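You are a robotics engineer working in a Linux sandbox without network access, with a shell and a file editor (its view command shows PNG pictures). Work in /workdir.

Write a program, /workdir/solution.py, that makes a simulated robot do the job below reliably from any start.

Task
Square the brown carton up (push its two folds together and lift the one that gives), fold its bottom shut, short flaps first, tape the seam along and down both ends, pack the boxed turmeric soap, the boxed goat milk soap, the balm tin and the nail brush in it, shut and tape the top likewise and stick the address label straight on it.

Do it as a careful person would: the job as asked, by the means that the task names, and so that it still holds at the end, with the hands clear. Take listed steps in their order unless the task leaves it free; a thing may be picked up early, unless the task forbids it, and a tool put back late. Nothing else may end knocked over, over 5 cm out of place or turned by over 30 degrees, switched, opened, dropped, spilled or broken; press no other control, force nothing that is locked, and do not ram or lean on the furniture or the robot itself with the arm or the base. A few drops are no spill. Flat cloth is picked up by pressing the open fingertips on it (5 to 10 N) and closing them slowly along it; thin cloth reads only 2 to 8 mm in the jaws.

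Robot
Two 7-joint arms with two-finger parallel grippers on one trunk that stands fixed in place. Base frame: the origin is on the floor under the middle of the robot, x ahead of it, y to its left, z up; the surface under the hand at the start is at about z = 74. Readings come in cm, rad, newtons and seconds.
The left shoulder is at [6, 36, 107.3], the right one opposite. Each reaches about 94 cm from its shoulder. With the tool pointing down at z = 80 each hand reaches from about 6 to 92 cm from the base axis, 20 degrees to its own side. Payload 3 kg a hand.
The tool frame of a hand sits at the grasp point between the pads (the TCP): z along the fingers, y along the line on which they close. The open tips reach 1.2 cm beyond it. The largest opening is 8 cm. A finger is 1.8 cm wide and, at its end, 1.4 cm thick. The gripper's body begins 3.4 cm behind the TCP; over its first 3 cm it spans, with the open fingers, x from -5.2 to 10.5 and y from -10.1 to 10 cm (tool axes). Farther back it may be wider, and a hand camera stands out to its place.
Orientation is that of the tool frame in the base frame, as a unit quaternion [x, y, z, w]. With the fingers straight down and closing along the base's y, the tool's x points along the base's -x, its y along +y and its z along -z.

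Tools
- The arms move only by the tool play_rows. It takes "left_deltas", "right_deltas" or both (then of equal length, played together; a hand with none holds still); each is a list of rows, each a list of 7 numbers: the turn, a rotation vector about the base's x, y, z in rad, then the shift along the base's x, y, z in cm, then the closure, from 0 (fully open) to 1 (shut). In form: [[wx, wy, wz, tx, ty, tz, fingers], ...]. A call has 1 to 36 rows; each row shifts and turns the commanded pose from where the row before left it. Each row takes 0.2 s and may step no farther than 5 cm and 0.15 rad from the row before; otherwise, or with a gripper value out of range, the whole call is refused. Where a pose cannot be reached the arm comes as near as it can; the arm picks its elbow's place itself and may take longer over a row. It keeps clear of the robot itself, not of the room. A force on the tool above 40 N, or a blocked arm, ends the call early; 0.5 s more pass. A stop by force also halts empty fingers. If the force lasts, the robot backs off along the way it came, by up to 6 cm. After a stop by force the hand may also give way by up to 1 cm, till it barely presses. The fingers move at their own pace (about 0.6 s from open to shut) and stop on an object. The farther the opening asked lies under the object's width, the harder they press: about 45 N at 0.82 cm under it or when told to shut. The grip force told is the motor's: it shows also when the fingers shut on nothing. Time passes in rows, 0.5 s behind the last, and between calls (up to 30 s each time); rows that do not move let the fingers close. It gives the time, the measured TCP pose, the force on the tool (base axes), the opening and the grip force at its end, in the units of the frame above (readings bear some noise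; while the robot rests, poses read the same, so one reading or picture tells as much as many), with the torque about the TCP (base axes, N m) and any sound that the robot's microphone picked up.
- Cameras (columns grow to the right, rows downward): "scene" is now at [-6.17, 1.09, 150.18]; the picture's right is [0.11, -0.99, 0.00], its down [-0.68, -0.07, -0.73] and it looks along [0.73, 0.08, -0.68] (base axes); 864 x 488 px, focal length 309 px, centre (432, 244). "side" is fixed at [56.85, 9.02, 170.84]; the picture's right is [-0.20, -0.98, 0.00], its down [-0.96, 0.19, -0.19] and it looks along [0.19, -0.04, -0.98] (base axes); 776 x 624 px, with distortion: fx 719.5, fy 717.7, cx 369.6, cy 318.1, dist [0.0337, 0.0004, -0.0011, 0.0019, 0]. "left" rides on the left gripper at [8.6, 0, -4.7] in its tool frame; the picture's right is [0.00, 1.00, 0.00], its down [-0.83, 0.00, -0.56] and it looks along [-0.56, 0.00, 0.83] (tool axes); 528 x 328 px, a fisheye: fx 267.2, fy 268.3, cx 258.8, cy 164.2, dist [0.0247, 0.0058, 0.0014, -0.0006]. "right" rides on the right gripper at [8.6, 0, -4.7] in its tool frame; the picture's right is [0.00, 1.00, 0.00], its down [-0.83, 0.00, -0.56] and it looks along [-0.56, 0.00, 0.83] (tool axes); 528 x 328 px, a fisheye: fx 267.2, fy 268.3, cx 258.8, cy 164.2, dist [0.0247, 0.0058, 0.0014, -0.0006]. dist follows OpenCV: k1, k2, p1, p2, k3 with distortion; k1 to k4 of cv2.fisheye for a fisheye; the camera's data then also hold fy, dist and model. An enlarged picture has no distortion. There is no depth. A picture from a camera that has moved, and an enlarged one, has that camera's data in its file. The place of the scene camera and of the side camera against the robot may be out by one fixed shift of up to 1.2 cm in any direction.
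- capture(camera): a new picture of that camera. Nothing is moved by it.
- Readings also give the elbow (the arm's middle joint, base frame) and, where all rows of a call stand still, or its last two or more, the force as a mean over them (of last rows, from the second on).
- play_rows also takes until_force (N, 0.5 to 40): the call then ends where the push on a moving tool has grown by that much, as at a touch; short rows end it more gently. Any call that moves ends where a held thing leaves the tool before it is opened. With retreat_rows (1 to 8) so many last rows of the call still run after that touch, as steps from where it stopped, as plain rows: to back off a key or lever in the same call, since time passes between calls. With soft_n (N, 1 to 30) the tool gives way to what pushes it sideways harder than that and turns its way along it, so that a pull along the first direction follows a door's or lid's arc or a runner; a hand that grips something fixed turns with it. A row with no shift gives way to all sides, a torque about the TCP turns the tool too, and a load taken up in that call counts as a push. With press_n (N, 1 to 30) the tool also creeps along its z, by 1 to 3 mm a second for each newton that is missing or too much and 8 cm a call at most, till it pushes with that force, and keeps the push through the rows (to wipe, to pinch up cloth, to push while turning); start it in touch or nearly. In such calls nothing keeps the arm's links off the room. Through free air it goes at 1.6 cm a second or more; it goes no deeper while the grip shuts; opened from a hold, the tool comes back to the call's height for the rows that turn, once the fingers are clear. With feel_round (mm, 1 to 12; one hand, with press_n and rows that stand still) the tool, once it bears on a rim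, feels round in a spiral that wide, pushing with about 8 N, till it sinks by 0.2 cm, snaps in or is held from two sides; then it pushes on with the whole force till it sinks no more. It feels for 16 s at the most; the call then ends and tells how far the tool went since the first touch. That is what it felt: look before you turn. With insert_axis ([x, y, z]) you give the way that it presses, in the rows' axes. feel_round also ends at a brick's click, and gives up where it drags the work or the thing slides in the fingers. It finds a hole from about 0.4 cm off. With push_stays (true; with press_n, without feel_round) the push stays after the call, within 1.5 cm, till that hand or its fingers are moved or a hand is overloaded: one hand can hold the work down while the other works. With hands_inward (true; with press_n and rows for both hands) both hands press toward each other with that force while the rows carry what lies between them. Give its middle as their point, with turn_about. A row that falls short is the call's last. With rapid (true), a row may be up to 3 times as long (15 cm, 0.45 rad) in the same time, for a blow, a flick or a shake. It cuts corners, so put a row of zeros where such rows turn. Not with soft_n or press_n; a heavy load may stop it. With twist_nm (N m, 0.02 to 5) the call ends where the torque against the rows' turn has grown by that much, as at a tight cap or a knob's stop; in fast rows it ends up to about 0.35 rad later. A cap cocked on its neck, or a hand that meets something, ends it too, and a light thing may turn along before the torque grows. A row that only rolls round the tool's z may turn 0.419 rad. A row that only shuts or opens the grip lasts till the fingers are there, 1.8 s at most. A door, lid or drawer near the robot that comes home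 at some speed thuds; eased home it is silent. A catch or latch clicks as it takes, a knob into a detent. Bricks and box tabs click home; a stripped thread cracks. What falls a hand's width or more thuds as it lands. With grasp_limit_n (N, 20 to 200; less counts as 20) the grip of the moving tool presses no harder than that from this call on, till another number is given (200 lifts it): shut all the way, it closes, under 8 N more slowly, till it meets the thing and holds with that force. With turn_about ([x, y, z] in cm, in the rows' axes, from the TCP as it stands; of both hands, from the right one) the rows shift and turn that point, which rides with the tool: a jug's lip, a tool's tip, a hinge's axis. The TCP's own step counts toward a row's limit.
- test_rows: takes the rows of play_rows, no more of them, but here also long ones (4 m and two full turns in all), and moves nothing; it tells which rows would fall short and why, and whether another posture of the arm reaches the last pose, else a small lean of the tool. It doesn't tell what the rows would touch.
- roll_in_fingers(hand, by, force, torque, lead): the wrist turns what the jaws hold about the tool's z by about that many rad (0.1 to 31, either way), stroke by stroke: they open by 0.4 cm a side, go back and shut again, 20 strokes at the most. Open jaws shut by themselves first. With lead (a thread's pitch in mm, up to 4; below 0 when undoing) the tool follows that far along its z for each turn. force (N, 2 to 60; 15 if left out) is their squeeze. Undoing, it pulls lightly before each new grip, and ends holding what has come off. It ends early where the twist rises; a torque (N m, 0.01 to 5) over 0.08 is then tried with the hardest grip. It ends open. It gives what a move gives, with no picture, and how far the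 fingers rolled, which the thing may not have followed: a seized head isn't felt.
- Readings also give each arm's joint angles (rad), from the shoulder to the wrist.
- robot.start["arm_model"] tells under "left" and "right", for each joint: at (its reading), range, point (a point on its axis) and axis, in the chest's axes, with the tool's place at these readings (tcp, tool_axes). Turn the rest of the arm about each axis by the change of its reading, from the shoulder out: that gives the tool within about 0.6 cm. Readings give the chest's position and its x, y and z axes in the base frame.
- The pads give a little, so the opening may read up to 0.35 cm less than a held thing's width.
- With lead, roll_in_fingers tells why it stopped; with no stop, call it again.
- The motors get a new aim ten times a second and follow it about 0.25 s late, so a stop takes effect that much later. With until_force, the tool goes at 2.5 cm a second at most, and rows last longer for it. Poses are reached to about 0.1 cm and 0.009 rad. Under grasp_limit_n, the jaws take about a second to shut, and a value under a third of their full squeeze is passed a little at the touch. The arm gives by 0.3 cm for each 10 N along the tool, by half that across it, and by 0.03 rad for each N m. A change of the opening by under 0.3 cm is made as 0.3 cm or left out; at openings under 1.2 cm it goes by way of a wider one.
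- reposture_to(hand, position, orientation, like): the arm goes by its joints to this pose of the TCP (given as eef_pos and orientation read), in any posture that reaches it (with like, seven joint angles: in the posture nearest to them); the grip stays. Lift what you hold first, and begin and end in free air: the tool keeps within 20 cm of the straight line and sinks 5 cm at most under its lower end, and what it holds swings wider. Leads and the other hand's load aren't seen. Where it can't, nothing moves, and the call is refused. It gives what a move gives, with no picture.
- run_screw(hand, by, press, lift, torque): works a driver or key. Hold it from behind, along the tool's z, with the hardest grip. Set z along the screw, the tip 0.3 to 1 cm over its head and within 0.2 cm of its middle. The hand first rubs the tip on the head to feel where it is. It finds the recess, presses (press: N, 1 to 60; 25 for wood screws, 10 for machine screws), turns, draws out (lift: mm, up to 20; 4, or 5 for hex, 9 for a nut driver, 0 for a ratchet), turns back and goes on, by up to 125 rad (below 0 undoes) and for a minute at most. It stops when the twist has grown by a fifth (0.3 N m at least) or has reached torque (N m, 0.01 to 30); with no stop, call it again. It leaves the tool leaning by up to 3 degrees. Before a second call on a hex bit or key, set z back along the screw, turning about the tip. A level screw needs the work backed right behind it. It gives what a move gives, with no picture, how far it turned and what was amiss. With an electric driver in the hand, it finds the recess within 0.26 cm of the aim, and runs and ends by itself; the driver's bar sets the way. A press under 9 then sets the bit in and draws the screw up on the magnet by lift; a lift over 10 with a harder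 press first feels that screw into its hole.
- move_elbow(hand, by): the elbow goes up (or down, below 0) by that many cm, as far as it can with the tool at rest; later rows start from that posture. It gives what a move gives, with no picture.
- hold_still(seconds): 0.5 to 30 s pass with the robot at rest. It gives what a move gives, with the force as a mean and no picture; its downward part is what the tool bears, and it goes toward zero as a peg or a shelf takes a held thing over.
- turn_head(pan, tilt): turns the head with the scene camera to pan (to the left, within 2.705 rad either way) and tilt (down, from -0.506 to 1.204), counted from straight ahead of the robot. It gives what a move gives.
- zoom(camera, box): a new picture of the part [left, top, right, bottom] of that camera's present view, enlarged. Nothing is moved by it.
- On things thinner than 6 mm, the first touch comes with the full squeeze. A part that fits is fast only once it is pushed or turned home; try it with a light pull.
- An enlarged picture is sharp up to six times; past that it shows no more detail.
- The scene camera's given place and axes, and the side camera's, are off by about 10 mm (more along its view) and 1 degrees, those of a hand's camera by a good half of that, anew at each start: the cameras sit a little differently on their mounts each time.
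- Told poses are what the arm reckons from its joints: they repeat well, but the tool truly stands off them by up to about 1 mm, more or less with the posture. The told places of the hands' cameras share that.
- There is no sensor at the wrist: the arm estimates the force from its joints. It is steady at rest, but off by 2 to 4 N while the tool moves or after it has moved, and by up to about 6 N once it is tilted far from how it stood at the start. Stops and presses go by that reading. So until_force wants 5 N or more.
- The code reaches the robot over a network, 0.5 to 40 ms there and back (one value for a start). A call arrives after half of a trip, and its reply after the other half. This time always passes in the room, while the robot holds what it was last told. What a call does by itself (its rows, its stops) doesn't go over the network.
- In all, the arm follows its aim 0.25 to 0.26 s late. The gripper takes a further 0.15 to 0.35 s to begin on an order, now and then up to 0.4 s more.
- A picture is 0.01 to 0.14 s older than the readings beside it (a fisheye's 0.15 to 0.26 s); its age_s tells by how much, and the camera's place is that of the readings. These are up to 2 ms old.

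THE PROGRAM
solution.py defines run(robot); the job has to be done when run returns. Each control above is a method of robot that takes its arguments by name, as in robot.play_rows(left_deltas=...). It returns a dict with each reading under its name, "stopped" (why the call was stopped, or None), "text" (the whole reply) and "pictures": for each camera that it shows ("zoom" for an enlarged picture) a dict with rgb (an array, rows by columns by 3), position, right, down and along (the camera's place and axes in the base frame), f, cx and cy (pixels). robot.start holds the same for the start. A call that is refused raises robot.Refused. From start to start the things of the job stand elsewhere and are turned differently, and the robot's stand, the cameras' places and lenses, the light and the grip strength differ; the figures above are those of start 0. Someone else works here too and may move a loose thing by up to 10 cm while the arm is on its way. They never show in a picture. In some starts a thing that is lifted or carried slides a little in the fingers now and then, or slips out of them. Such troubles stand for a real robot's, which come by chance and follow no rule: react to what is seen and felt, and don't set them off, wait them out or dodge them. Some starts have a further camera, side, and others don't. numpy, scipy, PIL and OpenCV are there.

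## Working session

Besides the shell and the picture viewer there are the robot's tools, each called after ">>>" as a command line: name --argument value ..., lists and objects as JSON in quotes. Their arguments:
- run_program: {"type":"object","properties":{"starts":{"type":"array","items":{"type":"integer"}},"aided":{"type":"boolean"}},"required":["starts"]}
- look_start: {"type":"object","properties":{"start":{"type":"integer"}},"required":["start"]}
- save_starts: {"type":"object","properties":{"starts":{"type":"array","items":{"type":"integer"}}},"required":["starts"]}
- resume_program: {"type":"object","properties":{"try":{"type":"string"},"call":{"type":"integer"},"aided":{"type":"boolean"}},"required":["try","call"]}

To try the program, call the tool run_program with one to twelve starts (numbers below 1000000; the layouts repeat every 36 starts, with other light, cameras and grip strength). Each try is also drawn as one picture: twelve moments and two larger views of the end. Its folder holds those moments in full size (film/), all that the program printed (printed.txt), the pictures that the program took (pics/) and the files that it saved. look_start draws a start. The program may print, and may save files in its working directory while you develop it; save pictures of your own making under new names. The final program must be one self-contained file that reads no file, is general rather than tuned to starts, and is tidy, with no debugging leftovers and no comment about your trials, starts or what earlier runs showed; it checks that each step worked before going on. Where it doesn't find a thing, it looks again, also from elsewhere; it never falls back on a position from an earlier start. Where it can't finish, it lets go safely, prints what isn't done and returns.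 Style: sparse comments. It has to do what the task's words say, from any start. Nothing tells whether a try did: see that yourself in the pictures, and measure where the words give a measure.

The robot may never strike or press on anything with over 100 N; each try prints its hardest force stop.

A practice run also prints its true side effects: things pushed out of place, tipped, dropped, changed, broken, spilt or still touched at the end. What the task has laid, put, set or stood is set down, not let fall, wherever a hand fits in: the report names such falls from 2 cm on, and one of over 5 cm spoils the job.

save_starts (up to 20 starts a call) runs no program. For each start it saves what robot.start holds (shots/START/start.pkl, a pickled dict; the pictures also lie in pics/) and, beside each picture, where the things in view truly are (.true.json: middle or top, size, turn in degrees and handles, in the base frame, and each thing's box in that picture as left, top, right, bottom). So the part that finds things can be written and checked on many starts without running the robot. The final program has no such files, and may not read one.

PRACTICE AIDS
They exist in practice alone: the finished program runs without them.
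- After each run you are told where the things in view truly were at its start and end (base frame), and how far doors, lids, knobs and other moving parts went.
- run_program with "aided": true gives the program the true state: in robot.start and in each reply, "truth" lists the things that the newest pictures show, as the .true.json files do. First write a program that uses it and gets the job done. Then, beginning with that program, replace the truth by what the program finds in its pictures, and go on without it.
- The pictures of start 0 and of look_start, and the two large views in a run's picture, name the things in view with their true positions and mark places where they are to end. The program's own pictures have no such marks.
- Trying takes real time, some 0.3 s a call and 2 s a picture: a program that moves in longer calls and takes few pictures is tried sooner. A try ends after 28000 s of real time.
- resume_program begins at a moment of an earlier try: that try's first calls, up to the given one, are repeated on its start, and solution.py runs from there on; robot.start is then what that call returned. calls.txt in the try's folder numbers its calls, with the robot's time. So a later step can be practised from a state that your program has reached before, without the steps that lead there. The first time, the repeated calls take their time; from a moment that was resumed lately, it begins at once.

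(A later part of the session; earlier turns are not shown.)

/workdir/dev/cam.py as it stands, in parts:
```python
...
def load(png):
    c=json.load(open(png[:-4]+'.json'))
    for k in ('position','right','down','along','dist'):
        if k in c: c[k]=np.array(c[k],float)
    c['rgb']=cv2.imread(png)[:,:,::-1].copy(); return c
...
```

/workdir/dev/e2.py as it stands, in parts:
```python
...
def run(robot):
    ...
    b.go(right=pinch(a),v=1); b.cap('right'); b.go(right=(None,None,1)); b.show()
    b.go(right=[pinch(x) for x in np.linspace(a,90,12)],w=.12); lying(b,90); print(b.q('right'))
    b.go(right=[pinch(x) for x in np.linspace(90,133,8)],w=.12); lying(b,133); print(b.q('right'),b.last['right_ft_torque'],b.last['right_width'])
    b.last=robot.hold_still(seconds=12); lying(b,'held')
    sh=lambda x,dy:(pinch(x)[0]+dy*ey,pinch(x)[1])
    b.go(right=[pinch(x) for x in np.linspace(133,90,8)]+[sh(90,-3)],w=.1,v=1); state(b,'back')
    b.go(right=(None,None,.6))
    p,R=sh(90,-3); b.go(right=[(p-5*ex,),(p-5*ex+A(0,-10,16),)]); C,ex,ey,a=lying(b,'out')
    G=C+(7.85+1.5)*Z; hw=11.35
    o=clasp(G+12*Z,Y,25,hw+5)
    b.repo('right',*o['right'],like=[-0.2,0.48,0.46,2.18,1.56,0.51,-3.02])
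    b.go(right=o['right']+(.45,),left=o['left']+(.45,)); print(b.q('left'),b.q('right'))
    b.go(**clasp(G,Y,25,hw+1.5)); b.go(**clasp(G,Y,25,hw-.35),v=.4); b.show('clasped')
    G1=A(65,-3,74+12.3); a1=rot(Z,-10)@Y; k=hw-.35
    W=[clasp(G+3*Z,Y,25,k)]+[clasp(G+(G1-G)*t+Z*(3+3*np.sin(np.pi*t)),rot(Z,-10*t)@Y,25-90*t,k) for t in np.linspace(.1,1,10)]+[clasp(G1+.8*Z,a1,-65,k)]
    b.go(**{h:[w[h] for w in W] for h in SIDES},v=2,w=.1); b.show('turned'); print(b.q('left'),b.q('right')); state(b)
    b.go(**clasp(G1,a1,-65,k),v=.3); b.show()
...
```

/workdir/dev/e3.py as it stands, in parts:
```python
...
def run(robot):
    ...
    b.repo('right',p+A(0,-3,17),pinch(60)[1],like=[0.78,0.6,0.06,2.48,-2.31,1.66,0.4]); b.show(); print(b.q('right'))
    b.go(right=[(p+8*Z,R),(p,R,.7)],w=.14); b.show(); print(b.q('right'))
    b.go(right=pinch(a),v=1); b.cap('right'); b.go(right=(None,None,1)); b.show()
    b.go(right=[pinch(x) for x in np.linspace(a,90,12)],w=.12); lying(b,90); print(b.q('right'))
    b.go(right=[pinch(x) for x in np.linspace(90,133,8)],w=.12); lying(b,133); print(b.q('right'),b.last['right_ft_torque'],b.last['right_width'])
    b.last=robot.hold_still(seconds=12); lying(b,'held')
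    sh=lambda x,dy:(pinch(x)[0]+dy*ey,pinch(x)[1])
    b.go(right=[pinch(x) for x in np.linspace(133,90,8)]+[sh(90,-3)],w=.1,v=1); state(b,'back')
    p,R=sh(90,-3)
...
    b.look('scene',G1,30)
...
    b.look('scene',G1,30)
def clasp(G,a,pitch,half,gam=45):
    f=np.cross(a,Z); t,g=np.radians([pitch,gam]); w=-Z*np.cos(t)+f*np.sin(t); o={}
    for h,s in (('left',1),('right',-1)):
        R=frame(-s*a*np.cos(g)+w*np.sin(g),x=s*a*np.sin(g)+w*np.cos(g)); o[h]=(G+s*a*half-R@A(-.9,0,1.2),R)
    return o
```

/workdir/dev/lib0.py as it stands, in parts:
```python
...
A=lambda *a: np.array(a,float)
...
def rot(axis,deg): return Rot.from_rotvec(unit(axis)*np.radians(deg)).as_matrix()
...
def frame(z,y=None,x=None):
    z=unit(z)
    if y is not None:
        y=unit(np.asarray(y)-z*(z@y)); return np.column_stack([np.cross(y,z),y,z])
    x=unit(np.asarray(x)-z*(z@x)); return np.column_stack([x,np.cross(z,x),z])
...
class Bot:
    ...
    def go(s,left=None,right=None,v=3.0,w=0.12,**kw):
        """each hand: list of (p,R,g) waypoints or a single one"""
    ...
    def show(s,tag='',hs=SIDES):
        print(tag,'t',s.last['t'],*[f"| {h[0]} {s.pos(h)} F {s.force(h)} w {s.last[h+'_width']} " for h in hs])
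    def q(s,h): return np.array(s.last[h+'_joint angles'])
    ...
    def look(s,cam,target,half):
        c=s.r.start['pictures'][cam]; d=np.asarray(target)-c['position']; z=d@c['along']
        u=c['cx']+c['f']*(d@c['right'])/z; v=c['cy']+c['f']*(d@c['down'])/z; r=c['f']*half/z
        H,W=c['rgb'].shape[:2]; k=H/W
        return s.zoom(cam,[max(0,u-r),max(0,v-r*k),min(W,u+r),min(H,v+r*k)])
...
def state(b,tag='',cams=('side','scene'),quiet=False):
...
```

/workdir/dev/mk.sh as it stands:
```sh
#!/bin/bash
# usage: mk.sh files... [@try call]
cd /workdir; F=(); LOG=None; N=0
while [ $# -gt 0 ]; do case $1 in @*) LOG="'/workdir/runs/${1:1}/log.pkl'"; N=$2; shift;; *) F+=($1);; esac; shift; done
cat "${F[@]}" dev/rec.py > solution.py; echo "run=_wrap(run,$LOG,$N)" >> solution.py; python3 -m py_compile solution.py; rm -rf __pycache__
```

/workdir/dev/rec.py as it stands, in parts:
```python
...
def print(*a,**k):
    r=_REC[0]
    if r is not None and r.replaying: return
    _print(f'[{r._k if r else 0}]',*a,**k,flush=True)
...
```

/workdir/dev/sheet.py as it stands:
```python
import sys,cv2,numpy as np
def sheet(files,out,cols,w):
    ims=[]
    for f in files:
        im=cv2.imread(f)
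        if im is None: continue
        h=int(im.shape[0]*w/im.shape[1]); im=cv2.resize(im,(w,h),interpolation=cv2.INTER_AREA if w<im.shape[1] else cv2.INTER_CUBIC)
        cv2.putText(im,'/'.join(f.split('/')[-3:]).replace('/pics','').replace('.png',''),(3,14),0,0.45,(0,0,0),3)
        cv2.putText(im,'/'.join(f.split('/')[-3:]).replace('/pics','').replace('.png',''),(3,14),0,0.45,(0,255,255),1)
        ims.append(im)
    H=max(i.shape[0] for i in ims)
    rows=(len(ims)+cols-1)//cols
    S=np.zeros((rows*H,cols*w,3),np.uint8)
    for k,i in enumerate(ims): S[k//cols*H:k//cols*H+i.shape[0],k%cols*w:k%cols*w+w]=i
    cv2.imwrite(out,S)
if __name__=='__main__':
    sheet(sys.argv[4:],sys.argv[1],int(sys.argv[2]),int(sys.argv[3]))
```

View /workdir/runs/028_start26/film.png

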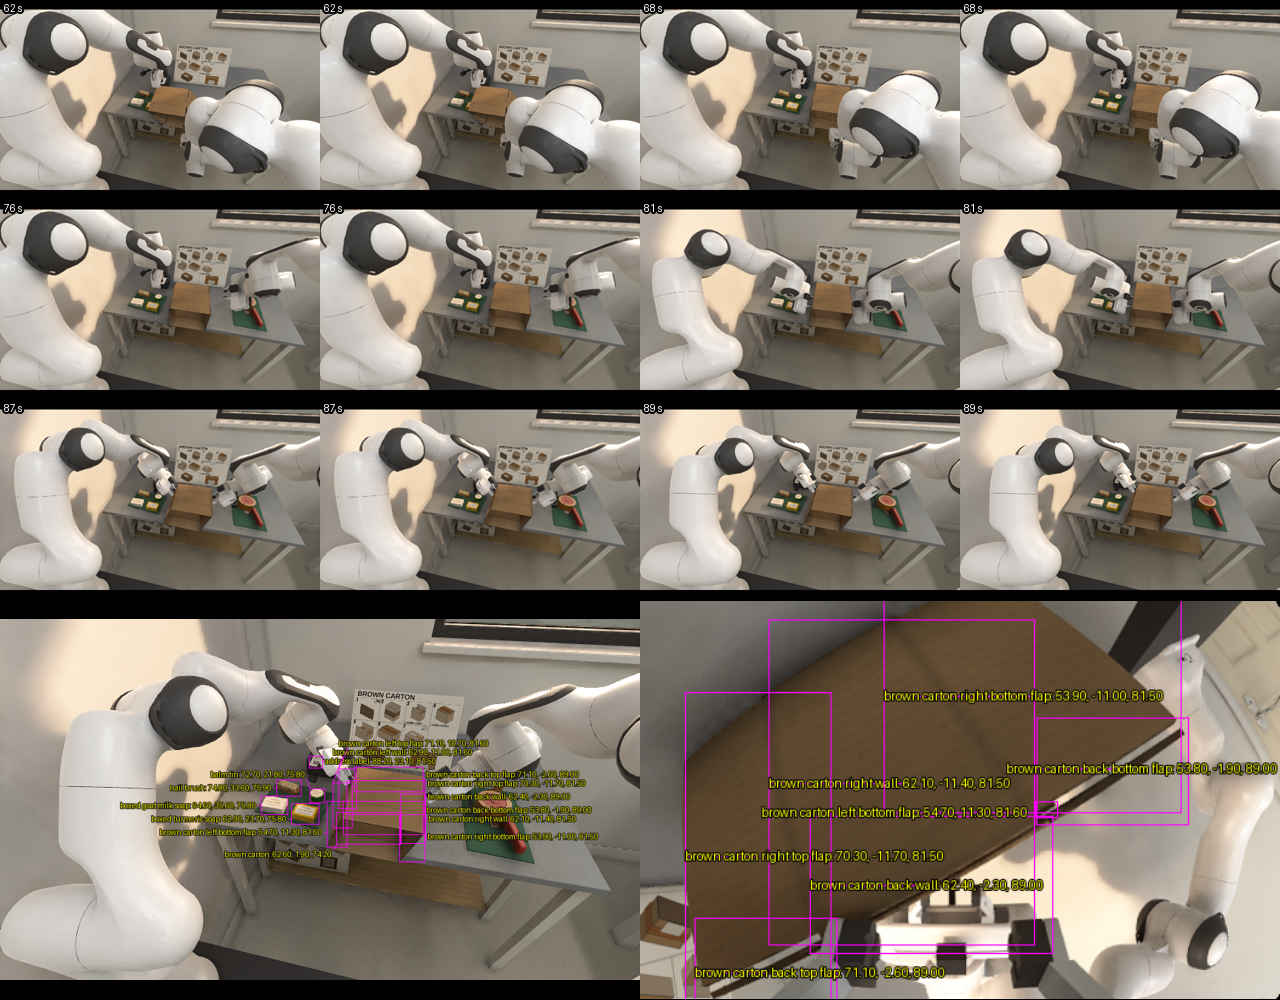

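```bash
cd /workdir; python3 - <<'E'
s=open('dev/e2.py').read()
i=s.index("    b.go(right=(None,None,.6))"); j=s.index("def clasp")
s=s[:i]+"""    p,R=sh(90,-3)
    Cc=C-3*ey+7.85*Z; off=R.T@(Cc-p)
    def hold(c,Q): return (c-Q@R@off,Q@R)
    b.go(right=hold(Cc+4*Z,np.eye(3)),v=1); state(b,'lift')
    G1=A(66,-3,86.3)
    for t in (.25,.5,.75,1):
        W=[hold(Cc+(G1+5*Z-Cc-4*Z)*u+Z*(4+4*np.sin(np.pi*u)),rot(Z,-90*u**2)@rot(Y,90*u)) for u in np.linspace(t-.25,t,5)[1:]]
        b.go(right=W,v=2,w=.12); state(b,t); print(b.q('right'),b.last['right_elbow'])
    b.look('scene',G1,30)
    Q=rot(Z,-90)@rot(Y,90)
    b.go(right=hold(G1+1.5*Z,Q),v=.6); state(b,'low')
    b.go(right=hold(G1,Q),v=.4); state(b,'down')
    b.go(right=(None,None,.6)); b.go(right=(b.p['right']+A(0,0,5),)); b.go(right=(b.p['right']+A(-5,-25,5),))
    T,_=state(b,'free'); print({k:t.get('centre') for k,t in T.items()})
    b.look('scene',G1,30)
"""+s[j:]
open('dev/e3.py','w').write(s)
E
dev/mk.sh dev/lib0.py dev/e3.py @026_start26 34
```

```text
(no output)
```

>>> resume_program --try "026_start26" --call 34 --aided true

```text
start 26: the program ran to its end; ended at 84 s after 20 calls; force stops 0; side effects: none; picture: runs/029_start26/film.png
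truly, at the start (base frame, cm): brown carton middle [68.6, -0.9, 74.2], turned -103.0 degrees; boxed turmeric soap middle [62.9, 23.7, 75.8], turned -96.0 degrees; brown carton inside top [64.5, 0.1, 81.8], turned -103.0 degrees; boxed goat milk soap middle [64.6, 35.6, 75.8], turned -91.0 degrees; balm tin middle [72.7, 21.8, 75.8], turned -98.0 degrees; nail brush middle [74.8, 33.6, 75.9], turned -104.0 degrees; address label middle [88.2, 23.1, 81.5], turned -93.0 degrees; brown carton back bottom flap middle [56.7, -13.5, 75.1], turned to 0.0 degrees (shut 90.0, open 0.0); brown carton front bottom flap middle [60.2, 1.1, 74.2], turned to 0.0 degrees (shut 90.0, open 0.0); brown carton right bottom flap middle [56.3, -17.0, 74.4], turned to -0.0 degrees (shut 90.0, open 0.0); brown carton left bottom flap middle [61.4, 4.4, 74.8], turned to 0.0 degrees (shut 90.0, open 0.0); brown carton back wall middle [65.1, -15.5, 75.1], turned to 178.0 degrees (shut 90.0, open 0.0); brown carton left wall middle [69.4, 2.5, 74.8], turned to 2.0 degrees (shut 90.0, open 0.0); brown carton back top flap middle [73.5, -17.5, 75.1], turned to 0.0 degrees (shut 90.0, open 0.0); goods mat middle [68.9, 28.9, 74.2], turned -98.0 degrees; brown carton front top flap middle [77.0, -2.9, 74.2], turned to 0.0 degrees (shut 90.0, open 0.0)
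truly, at the end (base frame, cm): brown carton middle [65.4, 7.8, 86.4], turned -164.0 degrees; boxed turmeric soap middle [62.9, 23.7, 75.8], turned -96.0 degrees; brown carton inside top [67.6, 0.4, 90.6], turned -164.0 degrees; boxed goat milk soap middle [64.6, 35.6, 75.8], turned -91.0 degrees; balm tin middle [72.7, 21.8, 75.8], turned -98.0 degrees; nail brush middle [74.8, 33.6, 75.9], turned -104.0 degrees; address label middle [88.2, 23.1, 81.5], turned -93.0 degrees; brown carton front bottom flap middle [65.5, 7.8, 95.0], turned to 0.6 degrees (shut 90.0, open 0.0); brown carton left bottom flap middle [76.3, 3.2, 94.6], turned to 0.1 degrees (shut 90.0, open 0.0); brown carton right bottom flap middle [54.8, -3.0, 94.6], turned to 0.2 degrees (shut 90.0, open 0.0); brown carton front top flap middle [65.5, 7.7, 77.8], turned to 1.5 degrees (shut 90.0, open 0.0); brown carton left wall middle [76.3, 3.2, 86.4], turned to 73.8 degrees (shut 90.0, open 0.0); brown carton right wall middle [54.8, -3.0, 86.4], turned to 73.8 degrees (shut 90.0, open 0.0); brown carton back bottom flap middle [65.6, -7.6, 95.0], turned to 0.0 degrees (shut 90.0, open 0.0); goods mat middle [68.9, 28.9, 74.2], turned -98.0 degrees; brown carton back wall middle [65.6, -7.6, 86.4], turned to 106.2 degrees (shut 90.0, open 0.0)
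truly, parts that move: brown carton back bottom flap turns from 90 (shut) to 0 (open) degrees: 0 at the start, 0 to 0 on the way, 0 at the end; brown carton front bottom flap turns from 90 (shut) to 0 (open) degrees: 0 at the start, 0 to 0.6 on the way, 0.6 at the end; brown carton right bottom flap turns from 90 (shut) to 0 (open) degrees: -0 at the start, -5.1 to 0.3 on the way, 0.2 at the end; brown carton left bottom flap turns from 90 (shut) to 0 (open) degrees: 0 at the start, 0 to 0.1 on the way, 0.1 at the end; brown carton back wall turns from 90 (shut) to 0 (open) degrees: 178 at the start, 47 to 178 on the way, 106.2 at the end; brown carton left wall turns from 90 (shut) to 0 (open) degrees: 2 at the start, 2 to 133 on the way, 73.8 at the end; brown carton back top flap turns from 90 (shut) to 0 (open) degrees: 0 at the start, 0 to 0 on the way, 0 at the end; brown carton front top flap turns from 90 (shut) to 0 (open) degrees: 0 at the start, 0 to 1.5 on the way, 1.5 at the end
[34] back th 90.2 kB0 kT0 fB1 lB0 lT0 rB0 rT0 | in None None | c [62.1, -1.3, 74.2] -90.0 0 Fl [ 0.   4.2 -1.6] Fr [-4.4  2.7  1.8]
[36] lift th 79.9 kB0 fB1 lB0 lT0 rB0 rT0 | in [57.9, -0.2, 83.7] -90.0 | c [62.1, -1.6, 76.2] -90.0 10 Fl [ 0.   4.2 -1.6] Fr [-4.5  4.1  0.3]
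[38] 0.25 th 78.7 kB0 fB1 lB0 lT0 rB-1 rT0 | in [58.8, -0.1, 89.3] -93.0 | c [59.6, -1.8, 80.8] -93.0 25 Fl [ 1.5  2.2 -1.2] Fr [-3.6  1.   2.9]
[38] [ 1.05  0.14 -0.37  2.57 -2.15  0.87 -0.36] [14.52, -27.21, 137.61]
[40] 0.5 th 76.3 kB0 fB1 lB0 lT0 rB-3 rT0 | in [60.3, 0.9, 93.1] -105.0 | c [57.4, -0.1, 84.9] -105.0 47 Fl [ 0.4  2.  -1.9] Fr [-2.1  1.5 -1.1]
[40] [ 1.04 -0.02 -0.35  2.44 -1.25  0.72 -1.07] [12.1, -31.3, 139.1]
[42] 0.75 th 72.9 kB0 fB1 lB0 lT0 rB-5 rT0 | in [63.4, 1.9, 94.2] -126.0 | c [58.0, 4.3, 87.6] -126.0 70 Fl [ 0.1  2.8 -0.1] Fr [-1.7 -0.5 -0.7]
[42] [ 1.03  0.11 -0.31  2.1  -0.44  1.   -1.29] [13.99, -27.82, 137.89]
[44] 1 th 73.5 kB0 fB1 fT1 lB0 rB-5 rT0 | in [67.6, 0.4, 94.2] -163.0 | c [65.0, 7.7, 90.2] -163.0 91 Fl [-0.4  0.7  0. ] Fr [-2.6  2.  -2. ]
[44] [ 1.    0.24 -0.38  1.89  0.1   1.03 -1.  ] [16.7, -25.0, 136.1]
[47] low th 73.7 kB0 fB1 fT1 lB0 rB-3 rT0 | in [67.6, 0.3, 91.1] -164.0 | c [65.1, 7.7, 87.0] -164.0 91 Fl [-0.3  0.8 -0.1] Fr [-0.8 -0.1  0.6]
[49] down th 73.7 kB0 fB1 fT1 lB0 rB0 rT0 | in [67.6, 0.4, 90.6] -164.0 | c [65.4, 7.8, 86.4] -164.0 90 Fl [-0.4  0.8 -0.1] Fr [-0.8 -0.5  4.3]
[53] free th 73.8 kB0 fB1 fT2 lB0 rB0 | in [67.6, 0.4, 90.6] -164.0 | c [65.4, 7.8, 86.4] -164.0 90 Fl [ 0.4 -0.1 -0.9] Fr [-0.3  1.4  0.1]
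[53] {'': [65.4, 7.8, 86.4], 'inside': None, 'front bottom flap': [65.5, 7.8, 95.0], 'left bottom flap': [76.3, 3.2, 94.6], 'right bottom flap': [54.8, -3.0, 94.6], 'front top flap': [65.5, 7.7, 77.8], 'left wall': [76.3, 3.2, 86.4], 'right wall': [54.8, -3.0, 86.4], 'back bottom flap': [65.6, -7.6, 95.0], 'back wall': [65.6, -7.6, 86.4]}
```

```bash
cd /workdir; python3 - <<'E'
s=open('dev/e2.py').read()
i=s.index("    G=C+(7.85+1.5)*Z"); j=s.index("def clasp")
s=s[:i]+"""    for t in (1,2,4,8,16,30):
        b.last=robot.hold_still(seconds=t); state(b,b.last['t'])
"""+s[j:]
open('dev/e4.py','w').write(s)
E
dev/mk.sh dev/lib0.py dev/e4.py @026_start26 36
```

```text
(no output)
```

>>> resume_program --try "026_start26" --call 36 --aided true

```text
start 26: the program ran to its end; ended at 135 s after 13 calls; force stops 0; side effects: none; picture: runs/030_start26/film.png
truly, at the start (base frame, cm): brown carton middle [68.6, -0.9, 74.2], turned -103.0 degrees; boxed turmeric soap middle [62.9, 23.7, 75.8], turned -96.0 degrees; brown carton inside top [64.5, 0.1, 81.8], turned -103.0 degrees; boxed goat milk soap middle [64.6, 35.6, 75.8], turned -91.0 degrees; balm tin middle [72.7, 21.8, 75.8], turned -98.0 degrees; nail brush middle [74.8, 33.6, 75.9], turned -104.0 degrees; address label middle [88.2, 23.1, 81.5], turned -93.0 degrees; brown carton back bottom flap middle [56.7, -13.5, 75.1], turned to 0.0 degrees (shut 90.0, open 0.0); brown carton front bottom flap middle [60.2, 1.1, 74.2], turned to 0.0 degrees (shut 90.0, open 0.0); brown carton right bottom flap middle [56.3, -17.0, 74.4], turned to -0.0 degrees (shut 90.0, open 0.0); brown carton left bottom flap middle [61.4, 4.4, 74.8], turned to 0.0 degrees (shut 90.0, open 0.0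); brown carton back wall middle [65.1, -15.5, 75.1], turned to 178.0 degrees (shut 90.0, open 0.0); brown carton left wall middle [69.4, 2.5, 74.8], turned to 2.0 degrees (shut 90.0, open 0.0); brown carton back top flap middle [73.5, -17.5, 75.1], turned to 0.0 degrees (shut 90.0, open 0.0); goods mat middle [68.9, 28.9, 74.2], turned -98.0 degrees; brown carton front top flap middle [77.0, -2.9, 74.2], turned to 0.0 degrees (shut 90.0, open 0.0)
truly, at the end (base frame, cm): brown carton middle [62.1, -1.3, 74.2], turned -90.0 degrees; boxed turmeric soap middle [62.9, 23.7, 75.8], turned -96.0 degrees; boxed goat milk soap middle [64.6, 35.6, 75.8], turned -91.0 degrees; balm tin middle [72.7, 21.8, 75.8], turned -98.0 degrees; nail brush middle [74.8, 33.6, 75.9], turned -104.0 degrees; address label middle [88.2, 23.1, 81.5], turned -93.0 degrees; brown carton left wall middle [62.0, 9.8, 81.9], turned to 88.9 degrees (shut 90.0, open 0.0); brown carton right bottom flap middle [53.9, -12.6, 81.8], turned to 0.3 degrees (shut 90.0, open 0.0); brown carton left top flap middle [70.3, 9.8, 81.9], turned to 0.0 degrees (shut 90.0, open 0.0); brown carton left bottom flap middle [53.8, 9.7, 81.9], turned to 0.0 degrees (shut 90.0, open 0.0); brown carton back wall middle [62.1, -1.5, 89.5], turned to 91.1 degrees (shut 90.0, open 0.0); brown carton back top flap middle [70.7, -1.5, 89.5], turned to 0.0 degrees (shut 90.0, open 0.0); brown carton right wall middle [62.2, -12.6, 81.9], turned to 88.9 degrees (shut 90.0, open 0.0); brown carton back bottom flap middle [53.5, -1.6, 89.5], turned to 0.0 degrees (shut 90.0, open 0.0); goods mat middle [68.9, 28.9, 74.2], turned -98.0 degrees; brown carton right top flap middle [70.4, -12.5, 81.8], turned to 0.1 degrees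 (shut 90.0, open 0.0)
truly, parts that move: brown carton back bottom flap turns from 90 (shut) to 0 (open) degrees: 0 at the start, 0 to 0 on the way, 0 at the end; brown carton front bottom flap turns from 90 (shut) to 0 (open) degrees: 0 at the start, 0 to 0.6 on the way, 0.6 at the end; brown carton right bottom flap turns from 90 (shut) to 0 (open) degrees: -0 at the start, -0.1 to 0.3 on the way, 0.3 at the end; brown carton left bottom flap turns from 90 (shut) to 0 (open) degrees: 0 at the start, 0 to 0 on the way, 0 at the end; brown carton back wall turns from 90 (shut) to 0 (open) degrees: 178 at the start, 47 to 178 on the way, 91.1 at the end; brown carton left wall turns from 90 (shut) to 0 (open) degrees: 2 at the start, 2 to 133 on the way, 88.9 at the end; brown carton back top flap turns from 90 (shut) to 0 (open) degrees: 0 at the start, 0 to 0 on the way, 0 at the end; brown carton front top flap turns from 90 (shut) to 0 (open) degrees: 0 at the start, 0 to 0 on the way, 0 at the end
[37] out th 88.9 kB0 kT0 lB0 lT0 rB0 rT0 | in None None | c [62.1, -1.3, 74.2] -90.0 0 Fl [-0.3  2.5  0.5] Fr [-5.1  1.2  3.3]
[39] 71.6 th 88.9 kB0 kT0 lB0 lT0 rB0 rT0 | in None None | c [62.1, -1.3, 74.2] -90.0 0 Fl [-0.7  0.3 -0.4] Fr [-5.1  0.9  3.7]
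[41] 74.2 th 88.9 kB0 kT0 lB0 lT0 rB0 rT0 | in None None | c [62.1, -1.3, 74.2] -90.0 0 Fl [-0.7  0.2 -0.5] Fr [-5.1  1.1  3.7]
[43] 78.8 th 88.9 kB0 kT0 lB0 lT0 rB0 rT0 | in None None | c [62.1, -1.3, 74.2] -90.0 0 Fl [-0.7  0.3 -0.5] Fr [-5.1  1.1  3.7]
[45] 87.4 th 88.9 kB0 kT0 lB0 lT0 rB0 rT0 | in None None | c [62.1, -1.3, 74.2] -90.0 0 Fl [-0.6  0.3 -0.5] Fr [-5.1  1.   3.7]
[47] 104.0 th 88.9 kB0 kT0 lB0 lT0 rB0 rT0 | in None None | c [62.1, -1.3, 74.2] -90.0 0 Fl [-0.6  0.3 -0.5] Fr [-5.   0.9  3.5]
[49] 134.6 th 88.9 kB0 kT0 lB0 lT0 rB0 rT0 | in None None | c [62.1, -1.3, 74.2] -90.0 0 Fl [-0.7  0.2 -0.5] Fr [-4.9  1.2  3.5]
```

```bash
cd /workdir; ls runs/029_start26/pics | tail; python3 dev/sheet.py dev/s.png 2 800 $(ls runs/029_start26/pics/*zoom*.png)
```

```text
062_zoom.json
062_zoom.png
064_side.json
064_side.png
067_side.json
067_side.png
071_side.json
071_side.png
072_zoom.json
072_zoom.png
```

View /workdir/dev/s.png

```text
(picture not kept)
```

```bash
cd /workdir; python3 - <<'E'
s=open('dev/e3.py').read()
i=s.index("    b.go(right=hold(G1,Q),v=.4)"); j=s.index("def clasp")
s=s[:i]+"""    # near wall centre N, normal at yaw a
    N=A(56,.8,86.35); u=rot(Z,-20)@X; v=np.cross(Z,u)
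    def near(a,dz=0):
        Q=rot(Z,a-90)@rot(Y,90); return hold(N+rot(Z,a)@A(11.2,0,0)+dz*Z,Q)
    b.go(right=[near(-36,1.5)],v=1.5); b.go(right=near(-36,.15),v=.5); T,_=state(b,'placed'); print({k:t.get('centre') for k,t in T.items() if 'wall' in k or k==''})
    RL=frame(-Z,x=u); P=N+16*u+7.7*v; P[2]=97.3
    b.go(left=[(A(62,22,108),frame(-Z,x=A(1,1,0)),0),(P+6*Z,RL)],w=.14); b.go(left=(P,),v=1.5); b.go(left=(None,None,.85)); state(b,'post')
    K=N+7.7*v
    def bend(d,dz=.15):
        n=K-7.7*rot(Z,d)@v; Q=rot(Z,d-20-90)@rot(Y,90); return hold(n+rot(Z,d-20)@A(11.2,0,0)+dz*Z,Q)
    b.go(right=[bend(d) for d in (-8,0,8,16,24)],w=.08,v=1); state(b,'over'); b.show()
    b.last=robot.hold_still(seconds=3)
    b.go(right=[bend(d) for d in (16,8,0)],w=.08,v=1); state(b,'back'); b.show()
    b.go(left=(None,None,1),right=(None,None,.5)); b.go(right=(b.p['right']+4*Z,)); T,_=state(b,'free'); print({k:t.get('centre') for k,t in T.items() if 'wall' in k or k==''})
    zh=86.4+4.45
    def tip(H,n,side,a,h):
        y=rot(Z,-15*side)@n; R=frame(-Z,x=rot(Z,-90*side)@y); p=H+a*n-5.3*y; p[2]=zh+h+1.2
        return (p,R,0)
    W=[(-1,10),(-1,6),(0,6),(2,5.6),(3.6,4.6),(4.2,3.2),(4.2,1.5),(4.2,.2)]
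    b.go(right=[tip(N,u,1,*w) for w in W[:2]],v=2); b.show()
    for w in W[2:]:
        b.go(right=tip(N,u,1,*w),v=.6); state(b,w)
    b.look('scene',G1,30)
    b.go(right=tip(N,u,1,4.2,7),v=1); state(b,'up')
    for h in (-1.5,-3):
        b.go(right=tip(N,u,1,4.2,h),v=.8); state(b,h); b.last=robot.hold_still(seconds=3)
        b.go(right=tip(N,u,1,4.2,6),v=1); state(b,'up')
"""+s[j:]
open('dev/e4.py','w').write(s)
E
dev/mk.sh dev/lib0.py dev/e4.py @029_start26 47
```

```text
(no output)
```

>>> resume_program --try "029_start26" --call 47 --aided true

```text
start 26: the program ran to its end; ended at 126 s after 41 calls; force stops 1, the hardest at 42 N; side effects: none; picture: runs/031_start26/film.png
truly, at the start (base frame, cm): brown carton middle [68.6, -0.9, 74.2], turned -103.0 degrees; boxed turmeric soap middle [62.9, 23.7, 75.8], turned -96.0 degrees; brown carton inside top [64.5, 0.1, 81.8], turned -103.0 degrees; boxed goat milk soap middle [64.6, 35.6, 75.8], turned -91.0 degrees; balm tin middle [72.7, 21.8, 75.8], turned -98.0 degrees; nail brush middle [74.8, 33.6, 75.9], turned -104.0 degrees; address label middle [88.2, 23.1, 81.5], turned -93.0 degrees; brown carton back bottom flap middle [56.7, -13.5, 75.1], turned to 0.0 degrees (shut 90.0, open 0.0); brown carton front bottom flap middle [60.2, 1.1, 74.2], turned to 0.0 degrees (shut 90.0, open 0.0); brown carton right bottom flap middle [56.3, -17.0, 74.4], turned to -0.0 degrees (shut 90.0, open 0.0); brown carton left bottom flap middle [61.4, 4.4, 74.8], turned to 0.0 degrees (shut 90.0, open 0.0); brown carton back wall middle [65.1, -15.5, 75.1], turned to 178.0 degrees (shut 90.0, open 0.0); brown carton left wall middle [69.4, 2.5, 74.8], turned to 2.0 degrees (shut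 90.0, open 0.0); brown carton back top flap middle [73.5, -17.5, 75.1], turned to 0.0 degrees (shut 90.0, open 0.0); goods mat middle [68.9, 28.9, 74.2], turned -98.0 degrees; brown carton front top flap middle [77.0, -2.9, 74.2], turned to 0.0 degrees (shut 90.0, open 0.0)
truly, at the end (base frame, cm): brown carton middle [77.8, 1.4, 86.4], turned 160.0 degrees; boxed turmeric soap middle [62.9, 23.7, 75.8], turned -96.0 degrees; brown carton inside top [75.2, -5.8, 90.6], turned 160.0 degrees; boxed goat milk soap middle [64.6, 35.6, 75.8], turned -91.0 degrees; balm tin middle [72.7, 21.8, 75.8], turned -98.0 degrees; nail brush middle [74.8, 33.6, 75.9], turned -104.0 degrees; address label middle [88.2, 23.1, 81.5], turned -93.0 degrees; brown carton right bottom flap middle [64.9, -2.3, 94.4], turned to 19.3 degrees (shut 90.0, open 0.0); brown carton right wall middle [63.8, -1.7, 86.4], turned to 82.7 degrees (shut 90.0, open 0.0); brown carton back bottom flap middle [70.9, -12.4, 95.0], turned to -1.2 degrees (shut 90.0, open 0.0); brown carton right top flap middle [63.8, -1.7, 78.2], turned to 0.1 degrees (shut 90.0, open 0.0); brown carton front bottom flap middle [77.8, 1.4, 95.0], turned to 0.6 degrees (shut 90.0, open 0.0); brown carton back wall middle [70.9, -12.3, 86.4], turned to 97.3 degrees (shut 90.0, open 0.0); goods mat middle [68.9, 28.9, 74.2], turned -98.0 degrees; brown carton back top flap middle [70.9, -12.4, 77.8], turned to -1.1 degrees (shut 90.0, open 0.0); brown carton front top flap middle [77.7, 1.3, 77.8], turned to 1.1 degrees (shut 90.0, open 0.0)
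truly, parts that move: brown carton back bottom flap turns from 90 (shut) to 0 (open) degrees: 0 at the start, -4.8 to 0 on the way, -1.2 at the end; brown carton front bottom flap turns from 90 (shut) to 0 (open) degrees: 0 at the start, 0 to 0.6 on the way, 0.6 at the end; brown carton right bottom flap turns from 90 (shut) to 0 (open) degrees: -0 at the start, -5 to 22.1 on the way, 19.3 at the end; brown carton left bottom flap turns from 90 (shut) to 0 (open) degrees: 0 at the start, 0 to 0 on the way, -0 at the end; brown carton back wall turns from 90 (shut) to 0 (open) degrees: 178 at the start, 47 to 178 on the way, 97.3 at the end; brown carton left wall turns from 90 (shut) to 0 (open) degrees: 2 at the start, 2 to 133 on the way, 77.1 at the end; brown carton back top flap turns from 90 (shut) to 0 (open) degrees: 0 at the start, -2.3 to 0.1 on the way, -1.1 at the end; brown carton front top flap turns from 90 (shut) to 0 (open) degrees: 0 at the start, 0 to 2.3 on the way, 1.1 at the end
2.35 17.78 97.6 ] F [ 0.1  1.5 -1.9] w 1.23  | r [58.87  3.86 97.69] F [-1.2  1.4 -0.2] w 0.33 
[59] back th 77.3 kB0 kT0 fB1 fT1 lB0 rB0 rT0 | in [68.6, -0.9, 90.6] 173.0 | c [69.5, 6.7, 86.4] 173.0 90 Fl [ 0.   1.9 -1.7] Fr [ 0.9  0.6 -0.6]
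[59]  t 94.4 | l [62.35 17.78 97.59] F [ 0.   1.9 -1.7] w 1.23  | r [57.13  4.1  97.7 ] F [ 0.9  0.6 -0.6] w 0.33 
[62] free th 77.1 kB0 fB1 fT1 lB0 rB0 rT0 | in [68.6, -1.0, 90.6] 173.0 | c [69.6, 6.7, 86.4] 173.0 90 Fl [-0.2  1.5 -1. ] Fr [-1.7  1.  -0.4]
[62] {'': [69.6, 6.7, 86.4], 'right wall': [55.9, 0.9, 86.4], 'back wall': [64.4, -7.8, 86.4]}
[63]  t 98.4 | l [62.35 17.78 97.59] F [-1.6  0.4 -1.6] w 0.0  | r [50.56  4.27 98.1 ] F [-0.4  0.8  0.3] w 8.0 
[65] (0, 6) th 77.1 kB0 fB1 fT1 lB0 rB1 rT0 | in [69.0, -1.1, 90.6] 173.0 | c [70.0, 6.6, 86.4] 173.0 90 Fl [-1.6  0.4 -1.6] Fr [-1.7  0.4  2. ]
[67] (2, 5.6) th 76.1 kB0 kT0 fB1 fT1 rB4 rT0 | in [70.8, -1.6, 90.6] 173.0 | c [71.7, 6.0, 86.4] 173.0 90 Fl [-1.6  0.5 -1.2] Fr [-1.5  1.8  3.4]
[69] (3.6, 4.6) th 71.8 kB0 kT0 fB1 fT1 rB4 rT0 | in [73.3, -2.6, 90.6] 172.0 | c [74.4, 5.0, 86.4] 172.0 90 Fl [-1.6  0.5 -1.1] Fr [-2.9  1.3  2.3]
[71] (4.2, 3.2) th 71.9 kB-1 kT-1 fB1 fT2 rB11 rT0 | in [73.4, -2.4, 90.6] 172.0 | c [74.4, 5.2, 86.4] 172.0 90 Fl [-1.7  0.5 -1.1] Fr [-1.8 -0.9 18.8]
[72]    >> stopped in row 3 (right hand): the force on the tool passed its limit at 42 N (the readings are from after the stop); the commanded pose is now the measured one
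[73] (4.2, 1.5) th 72.1 kB-1 kT-1 fB1 fT1 rB2 rT0 | in [75.0, -2.9, 90.6] 172.0 | c [76.0, 4.7, 86.4] 172.0 90 Fl [-0.7  1.5 -3. ] Fr [-0.1  1.1 -0.7]
[75] (4.2, 0.2) th 72.1 kB-5 kT-2 fB1 fT2 lB-0 rB22 rT0 | in [73.2, -1.9, 91.9] 172.0 | c [74.7, 5.5, 87.5] 172.0 88 Fl [-0.2 -0.8 -0.2] Fr [-1.4  0.  32.2]
[78] up th 72.7 kB-1 kT-0 fB1 fT0 rB6 rT0 | in [74.9, -3.1, 90.6] 172.0 | c [76.0, 4.5, 86.4] 172.0 90 Fl [ 0.1 -1.  -0.5] Fr [-0.5 -0.2 -0.7]
[80] -1.5 th 82.7 kB-1 kT-1 fB1 fT1 rB20 rT0 | in [74.7, -5.6, 90.6] 160.0 | c [77.3, 1.6, 86.4] 160.0 90 Fl [-0.7  0.  -1.2] Fr [-0.8  1.4 -0.3]
[83] up th 82.7 kB-1 kT-1 fB1 fT1 rB19 rT0 | in [74.7, -5.6, 90.6] 160.0 | c [77.3, 1.6, 86.4] 160.0 90 Fl [-0.7  0.1 -1.4] Fr [-1.8  1.5 -2.9]
[85] -3 th 82.7 kB-1 kT-1 fB1 fT1 rB20 rT0 | in [75.2, -5.8, 90.6] 160.0 | c [77.8, 1.4, 86.4] 160.0 90 Fl [-0.7 -0.5 -1.8] Fr [0.  1.7 1.7]
[88] up th 82.7 kB-1 kT-1 fB1 fT1 rB19 rT0 | in [75.2, -5.8, 90.6] 160.0 | c [77.8, 1.4, 86.4] 160.0 90 Fl [-0.9 -0.5 -1.7] Fr [-1.6  1.6 -0.7]
```

```bash
cd /workdir; head -14 runs/031_start26/printed.txt | cut -c1-330
```

```text
[47] low th 73.7 kB0 fB1 fT1 lB0 rB-3 rT0 | in [67.6, 0.3, 91.1] -164.0 | c [65.1, 7.7, 87.0] -164.0 91 Fl [-0.3  0.8 -0.1] Fr [-0.8 -0.1  0.6]
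[50] placed th 73.5 kB0 kT0 fB1 fT1 lB0 rB0 rT0 | in [68.4, -4.0, 90.6] 160.0 | c [71.0, 3.3, 86.4] 160.0 90 Fl [-1.3  1.8 -1.5] Fr [-1.1 -0.1  0.7]
[50] {'': [71.0, 3.3, 86.4], 'right wall': [56.0, 0.8, 86.5], 'back wall': [62.1, -9.2, 86.4]}
[51]    >> the left forearm leant on something, up to 29 N | stopped in row 1 (left hand): the arm was blocked; the commanded pose is now the measured one
[52]    >> the left forearm leant on something, up to 26 N | stopped in row 1 (left hand): the arm was blocked; the commanded pose is now the measured one
[54] post th 74.3 kB0 kT0 fB1 fT1 lB0 rB-0 rT0 | in [68.2, -4.0, 90.6] 160.0 | c [70.9, 3.2, 86.4] 160.0 90 Fl [-0.4  1.7 -1.9] Fr [-2.6  0.1 -0.6]
[56] over th 88.0 kB0 fB1 fT1 lB0 rB-0 rT0 | in [70.5, 1.6, 90.6] -174.0 | c [69.7, 9.2, 86.4] -174.0 90 Fl [ 0.1  1.5 -1.9] Fr [-1.2  1.4 -0.2]
[56]  t 89.1 | l [62.35 17.78 97.6 ] F [ 0.1  1.5 -1.9] w 1.23  | r [58.87  3.86 97.69] F [-1.2  1.4 -0.2] w 0.33 
[59] back th 77.3 kB0 kT0 fB1 fT1 lB0 rB0 rT0 | in [68.6, -0.9, 90.6] 173.0 | c [69.5, 6.7, 86.4] 173.0 90 Fl [ 0.   1.9 -1.7] Fr [ 0.9  0.6 -0.6]
[59]  t 94.4 | l [62.35 17.78 97.59] F [ 0.   1.9 -1.7] w 1.23  | r [57.13  4.1  97.7 ] F [ 0.9  0.6 -0.6] w 0.33 
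[62] free th 77.1 kB0 fB1 fT1 lB0 rB0 rT0 | in [68.6, -1.0, 90.6] 173.0 | c [69.6, 6.7, 86.4] 173.0 90 Fl [-0.2  1.5 -1. ] Fr [-1.7  1.  -0.4]
[62] {'': [69.6, 6.7, 86.4], 'right wall': [55.9, 0.9, 86.4], 'back wall': [64.4, -7.8, 86.4]}
[63]  t 98.4 | l [62.35 17.78 97.59] F [-1.6  0.4 -1.6] w 0.0  | r [50.56  4.27 98.1 ] F [-0.4  0.8  0.3] w 8.0 
[65] (0, 6) th 77.1 kB0 fB1 fT1 lB0 rB1 rT0 | in [69.0, -1.1, 90.6] 173.0 | c [70.0, 6.6, 86.4] 173.0 90 Fl [-1.6  0.4 -1.6] Fr [-1.7  0.4  2. ]
```

```bash
cd /workdir; python3 - <<'E'
import pickle
f=open('runs/031_start26/log.pkl','rb'); L=[]
while True:
    try: L.append(pickle.load(f))
    except EOFError: break
for k in (49,51,52,53):
    n,kw,r=L[k]; print(k,n,r['text'])
E
ls runs/031_start26/film; python3 dev/sheet.py dev/s.png 2 800 runs/031_start26/pics/*_zoom.png $(ls runs/031_start26/pics/*side.png | sed -n '10p;11p') $(ls runs/031_start26/film/* | sed -n '3p')
```

```text
49 play_rows t: 81.4
left_eef_pos: [62.34, 17.85, 97.43]
left_orientation: [0.705, 0.705, -0.049, 0.048]
left_force: [-1.3, 1.8, -1.5]
left_ft_torque: [-0.29, 0.02, 0.01]
left_width: 4.84
left_gripper_force: 0.1
left_joint angles: [-0.215, 0.253, 0.517, 2.054, 0.012, 0.827, -1.293]
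left_elbow: [21.39, 35.2, 136.09]
right_eef_pos: [58.05, 3.56, 97.71]
right_orientation: [-0.454, 0.891, 0.001, -0.002]
right_force: [-1.1, -0.1, 0.7]
right_ft_torque: [0.13, -0.18, -0.01]
right_width: 0.33
right_gripper_force: 40.0
right_joint angles: [0.998, 0.44, -0.396, 1.749, 0.199, 0.995, -0.417]
right_elbow: [19.72, -20.61, 132.71]
right joints allow a turn about the tool's z of: [0.175, -3.491]
chest position: [0.0, 0.0, 107.3]
chest axes: [[1.0, 0.0, 0.0], [0.0, 1.0, 0.0], [0.0, 0.0, 1.0]]
head pan, tilt: [0.213, 0.747]
51 play_rows t: 83.7
left_eef_pos: [62.32, 17.82, 97.43]
left_orientation: [0.707, 0.704, -0.046, 0.048]
left_force: [-1.0, -1.8, -0.4]
left_ft_torque: [0.08, -0.18, 0.21]
left_width: 4.84
left_gripper_force: 0.2
left_joint angles: [-0.929, 0.771, 1.37, 2.009, -0.757, 1.028, -0.792]
left_elbow: [26.42, 49.8, 128.8]
right_eef_pos: [57.99, 3.66, 97.73]
right_orientation: [-0.453, 0.891, 0.0, -0.001]
right_force: [-2.2, 0.0, -0.5]
right_ft_torque: [0.17, -0.36, -0.11]
right_width: 0.33
right_gripper_force: 39.7
right_joint angles: [1.0, 0.44, -0.396, 1.749, 0.199, 0.995, -0.414]
right_elbow: [19.72, -20.61, 132.71]
left joints allow a turn about the tool's z of: [2.967, -3.316]
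the left forearm leant on something, up to 29 N
chest position: [0.01, -0.02, 107.3]
chest axes: [[1.0, 0.0, -0.0001], [0.0, 1.0, 0.0002], [0.0001, -0.0002, 1.0]]
head pan, tilt: [0.213, 0.747]
stops so far: 1
stopped in row 1 (left hand): the arm was blocked; the commanded pose is now the measured one
52 play_rows t: 85.3
left_eef_pos: [62.36, 17.81, 97.58]
left_orientation: [0.706, 0.705, -0.045, 0.048]
left_force: [0.1, 1.6, -1.2]
left_ft_torque: [-0.12, -0.08, 0.1]
left_width: 4.84
left_gripper_force: 0.0
left_joint angles: [-0.915, 0.724, 1.342, 2.012, -0.707, 1.004, -0.82]
left_elbow: [26.0, 48.79, 129.7]
right_eef_pos: [57.99, 3.67, 97.73]
right_orientation: [-0.454, 0.891, 0.0, -0.001]
right_force: [-2.2, 0.5, -0.7]
right_ft_torque: [0.06, -0.33, -0.14]
right_width: 0.33
right_gripper_force: 39.9
right_joint angles: [1.0, 0.44, -0.396, 1.749, 0.199, 0.995, -0.414]
right_elbow: [19.72, -20.61, 132.71]
left joints allow a turn about the tool's z of: [2.967, -3.316]
the left forearm leant on something, up to 26 N
chest position: [0.0, 0.0, 107.3]
chest axes: [[1.0, 0.0, 0.0], [0.0, 1.0, 0.0], [0.0, 0.0, 1.0]]
head pan, tilt: [0.213, 0.747]
stops so far: 2
stopped in row 1 (left hand): the arm was blocked; the commanded pose is now the measured one
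53 play_rows t: 86.4
left_eef_pos: [62.35, 17.78, 97.59]
left_orientation: [0.706, 0.705, -0.044, 0.048]
left_force: [-0.4, 1.7, -1.9]
left_mean force: [-0.4, 1.67, -1.85]
left_ft_torque: [-0.15, -0.16, 0.09]
left_width: 1.23
left_gripper_force: 0.0
left_joint angles: [-0.915, 0.724, 1.342, 2.012, -0.707, 1.004, -0.82]
left_elbow: [26.0, 48.79, 129.7]
right_eef_pos: [57.99, 3.66, 97.73]
right_orientation: [-0.453, 0.891, 0.0, -0.001]
right_force: [-2.6, 0.1, -0.6]
right_mean force: [-2.43, 0.19, -0.62]
right_ft_torque: [0.06, -0.38, -0.17]
right_width: 0.33
right_gripper_force: 40.4
right_joint angles: [1.0, 0.44, -0.396, 1.749, 0.199, 0.995, -0.414]
right_elbow: [19.72, -20.61, 132.71]
left joints allow a turn about the tool's z of: [2.967, -3.316]
chest position: [0.0, 0.0, 107.3]
chest axes: [[1.0, 0.0, 0.0], [0.0, 1.0, 0.0], [0.0, 0.0, 1.0]]
head pan, tilt: [0.213, 0.747]
stops so far: 2
00_62s.png
01_68s.png
02_74s.png
03_80s.png
04_85s.png
05_93s.png
06_93s.png
07_98s.png
08_105s.png
09_111s.png
10_120s.png
11_126s.png
```

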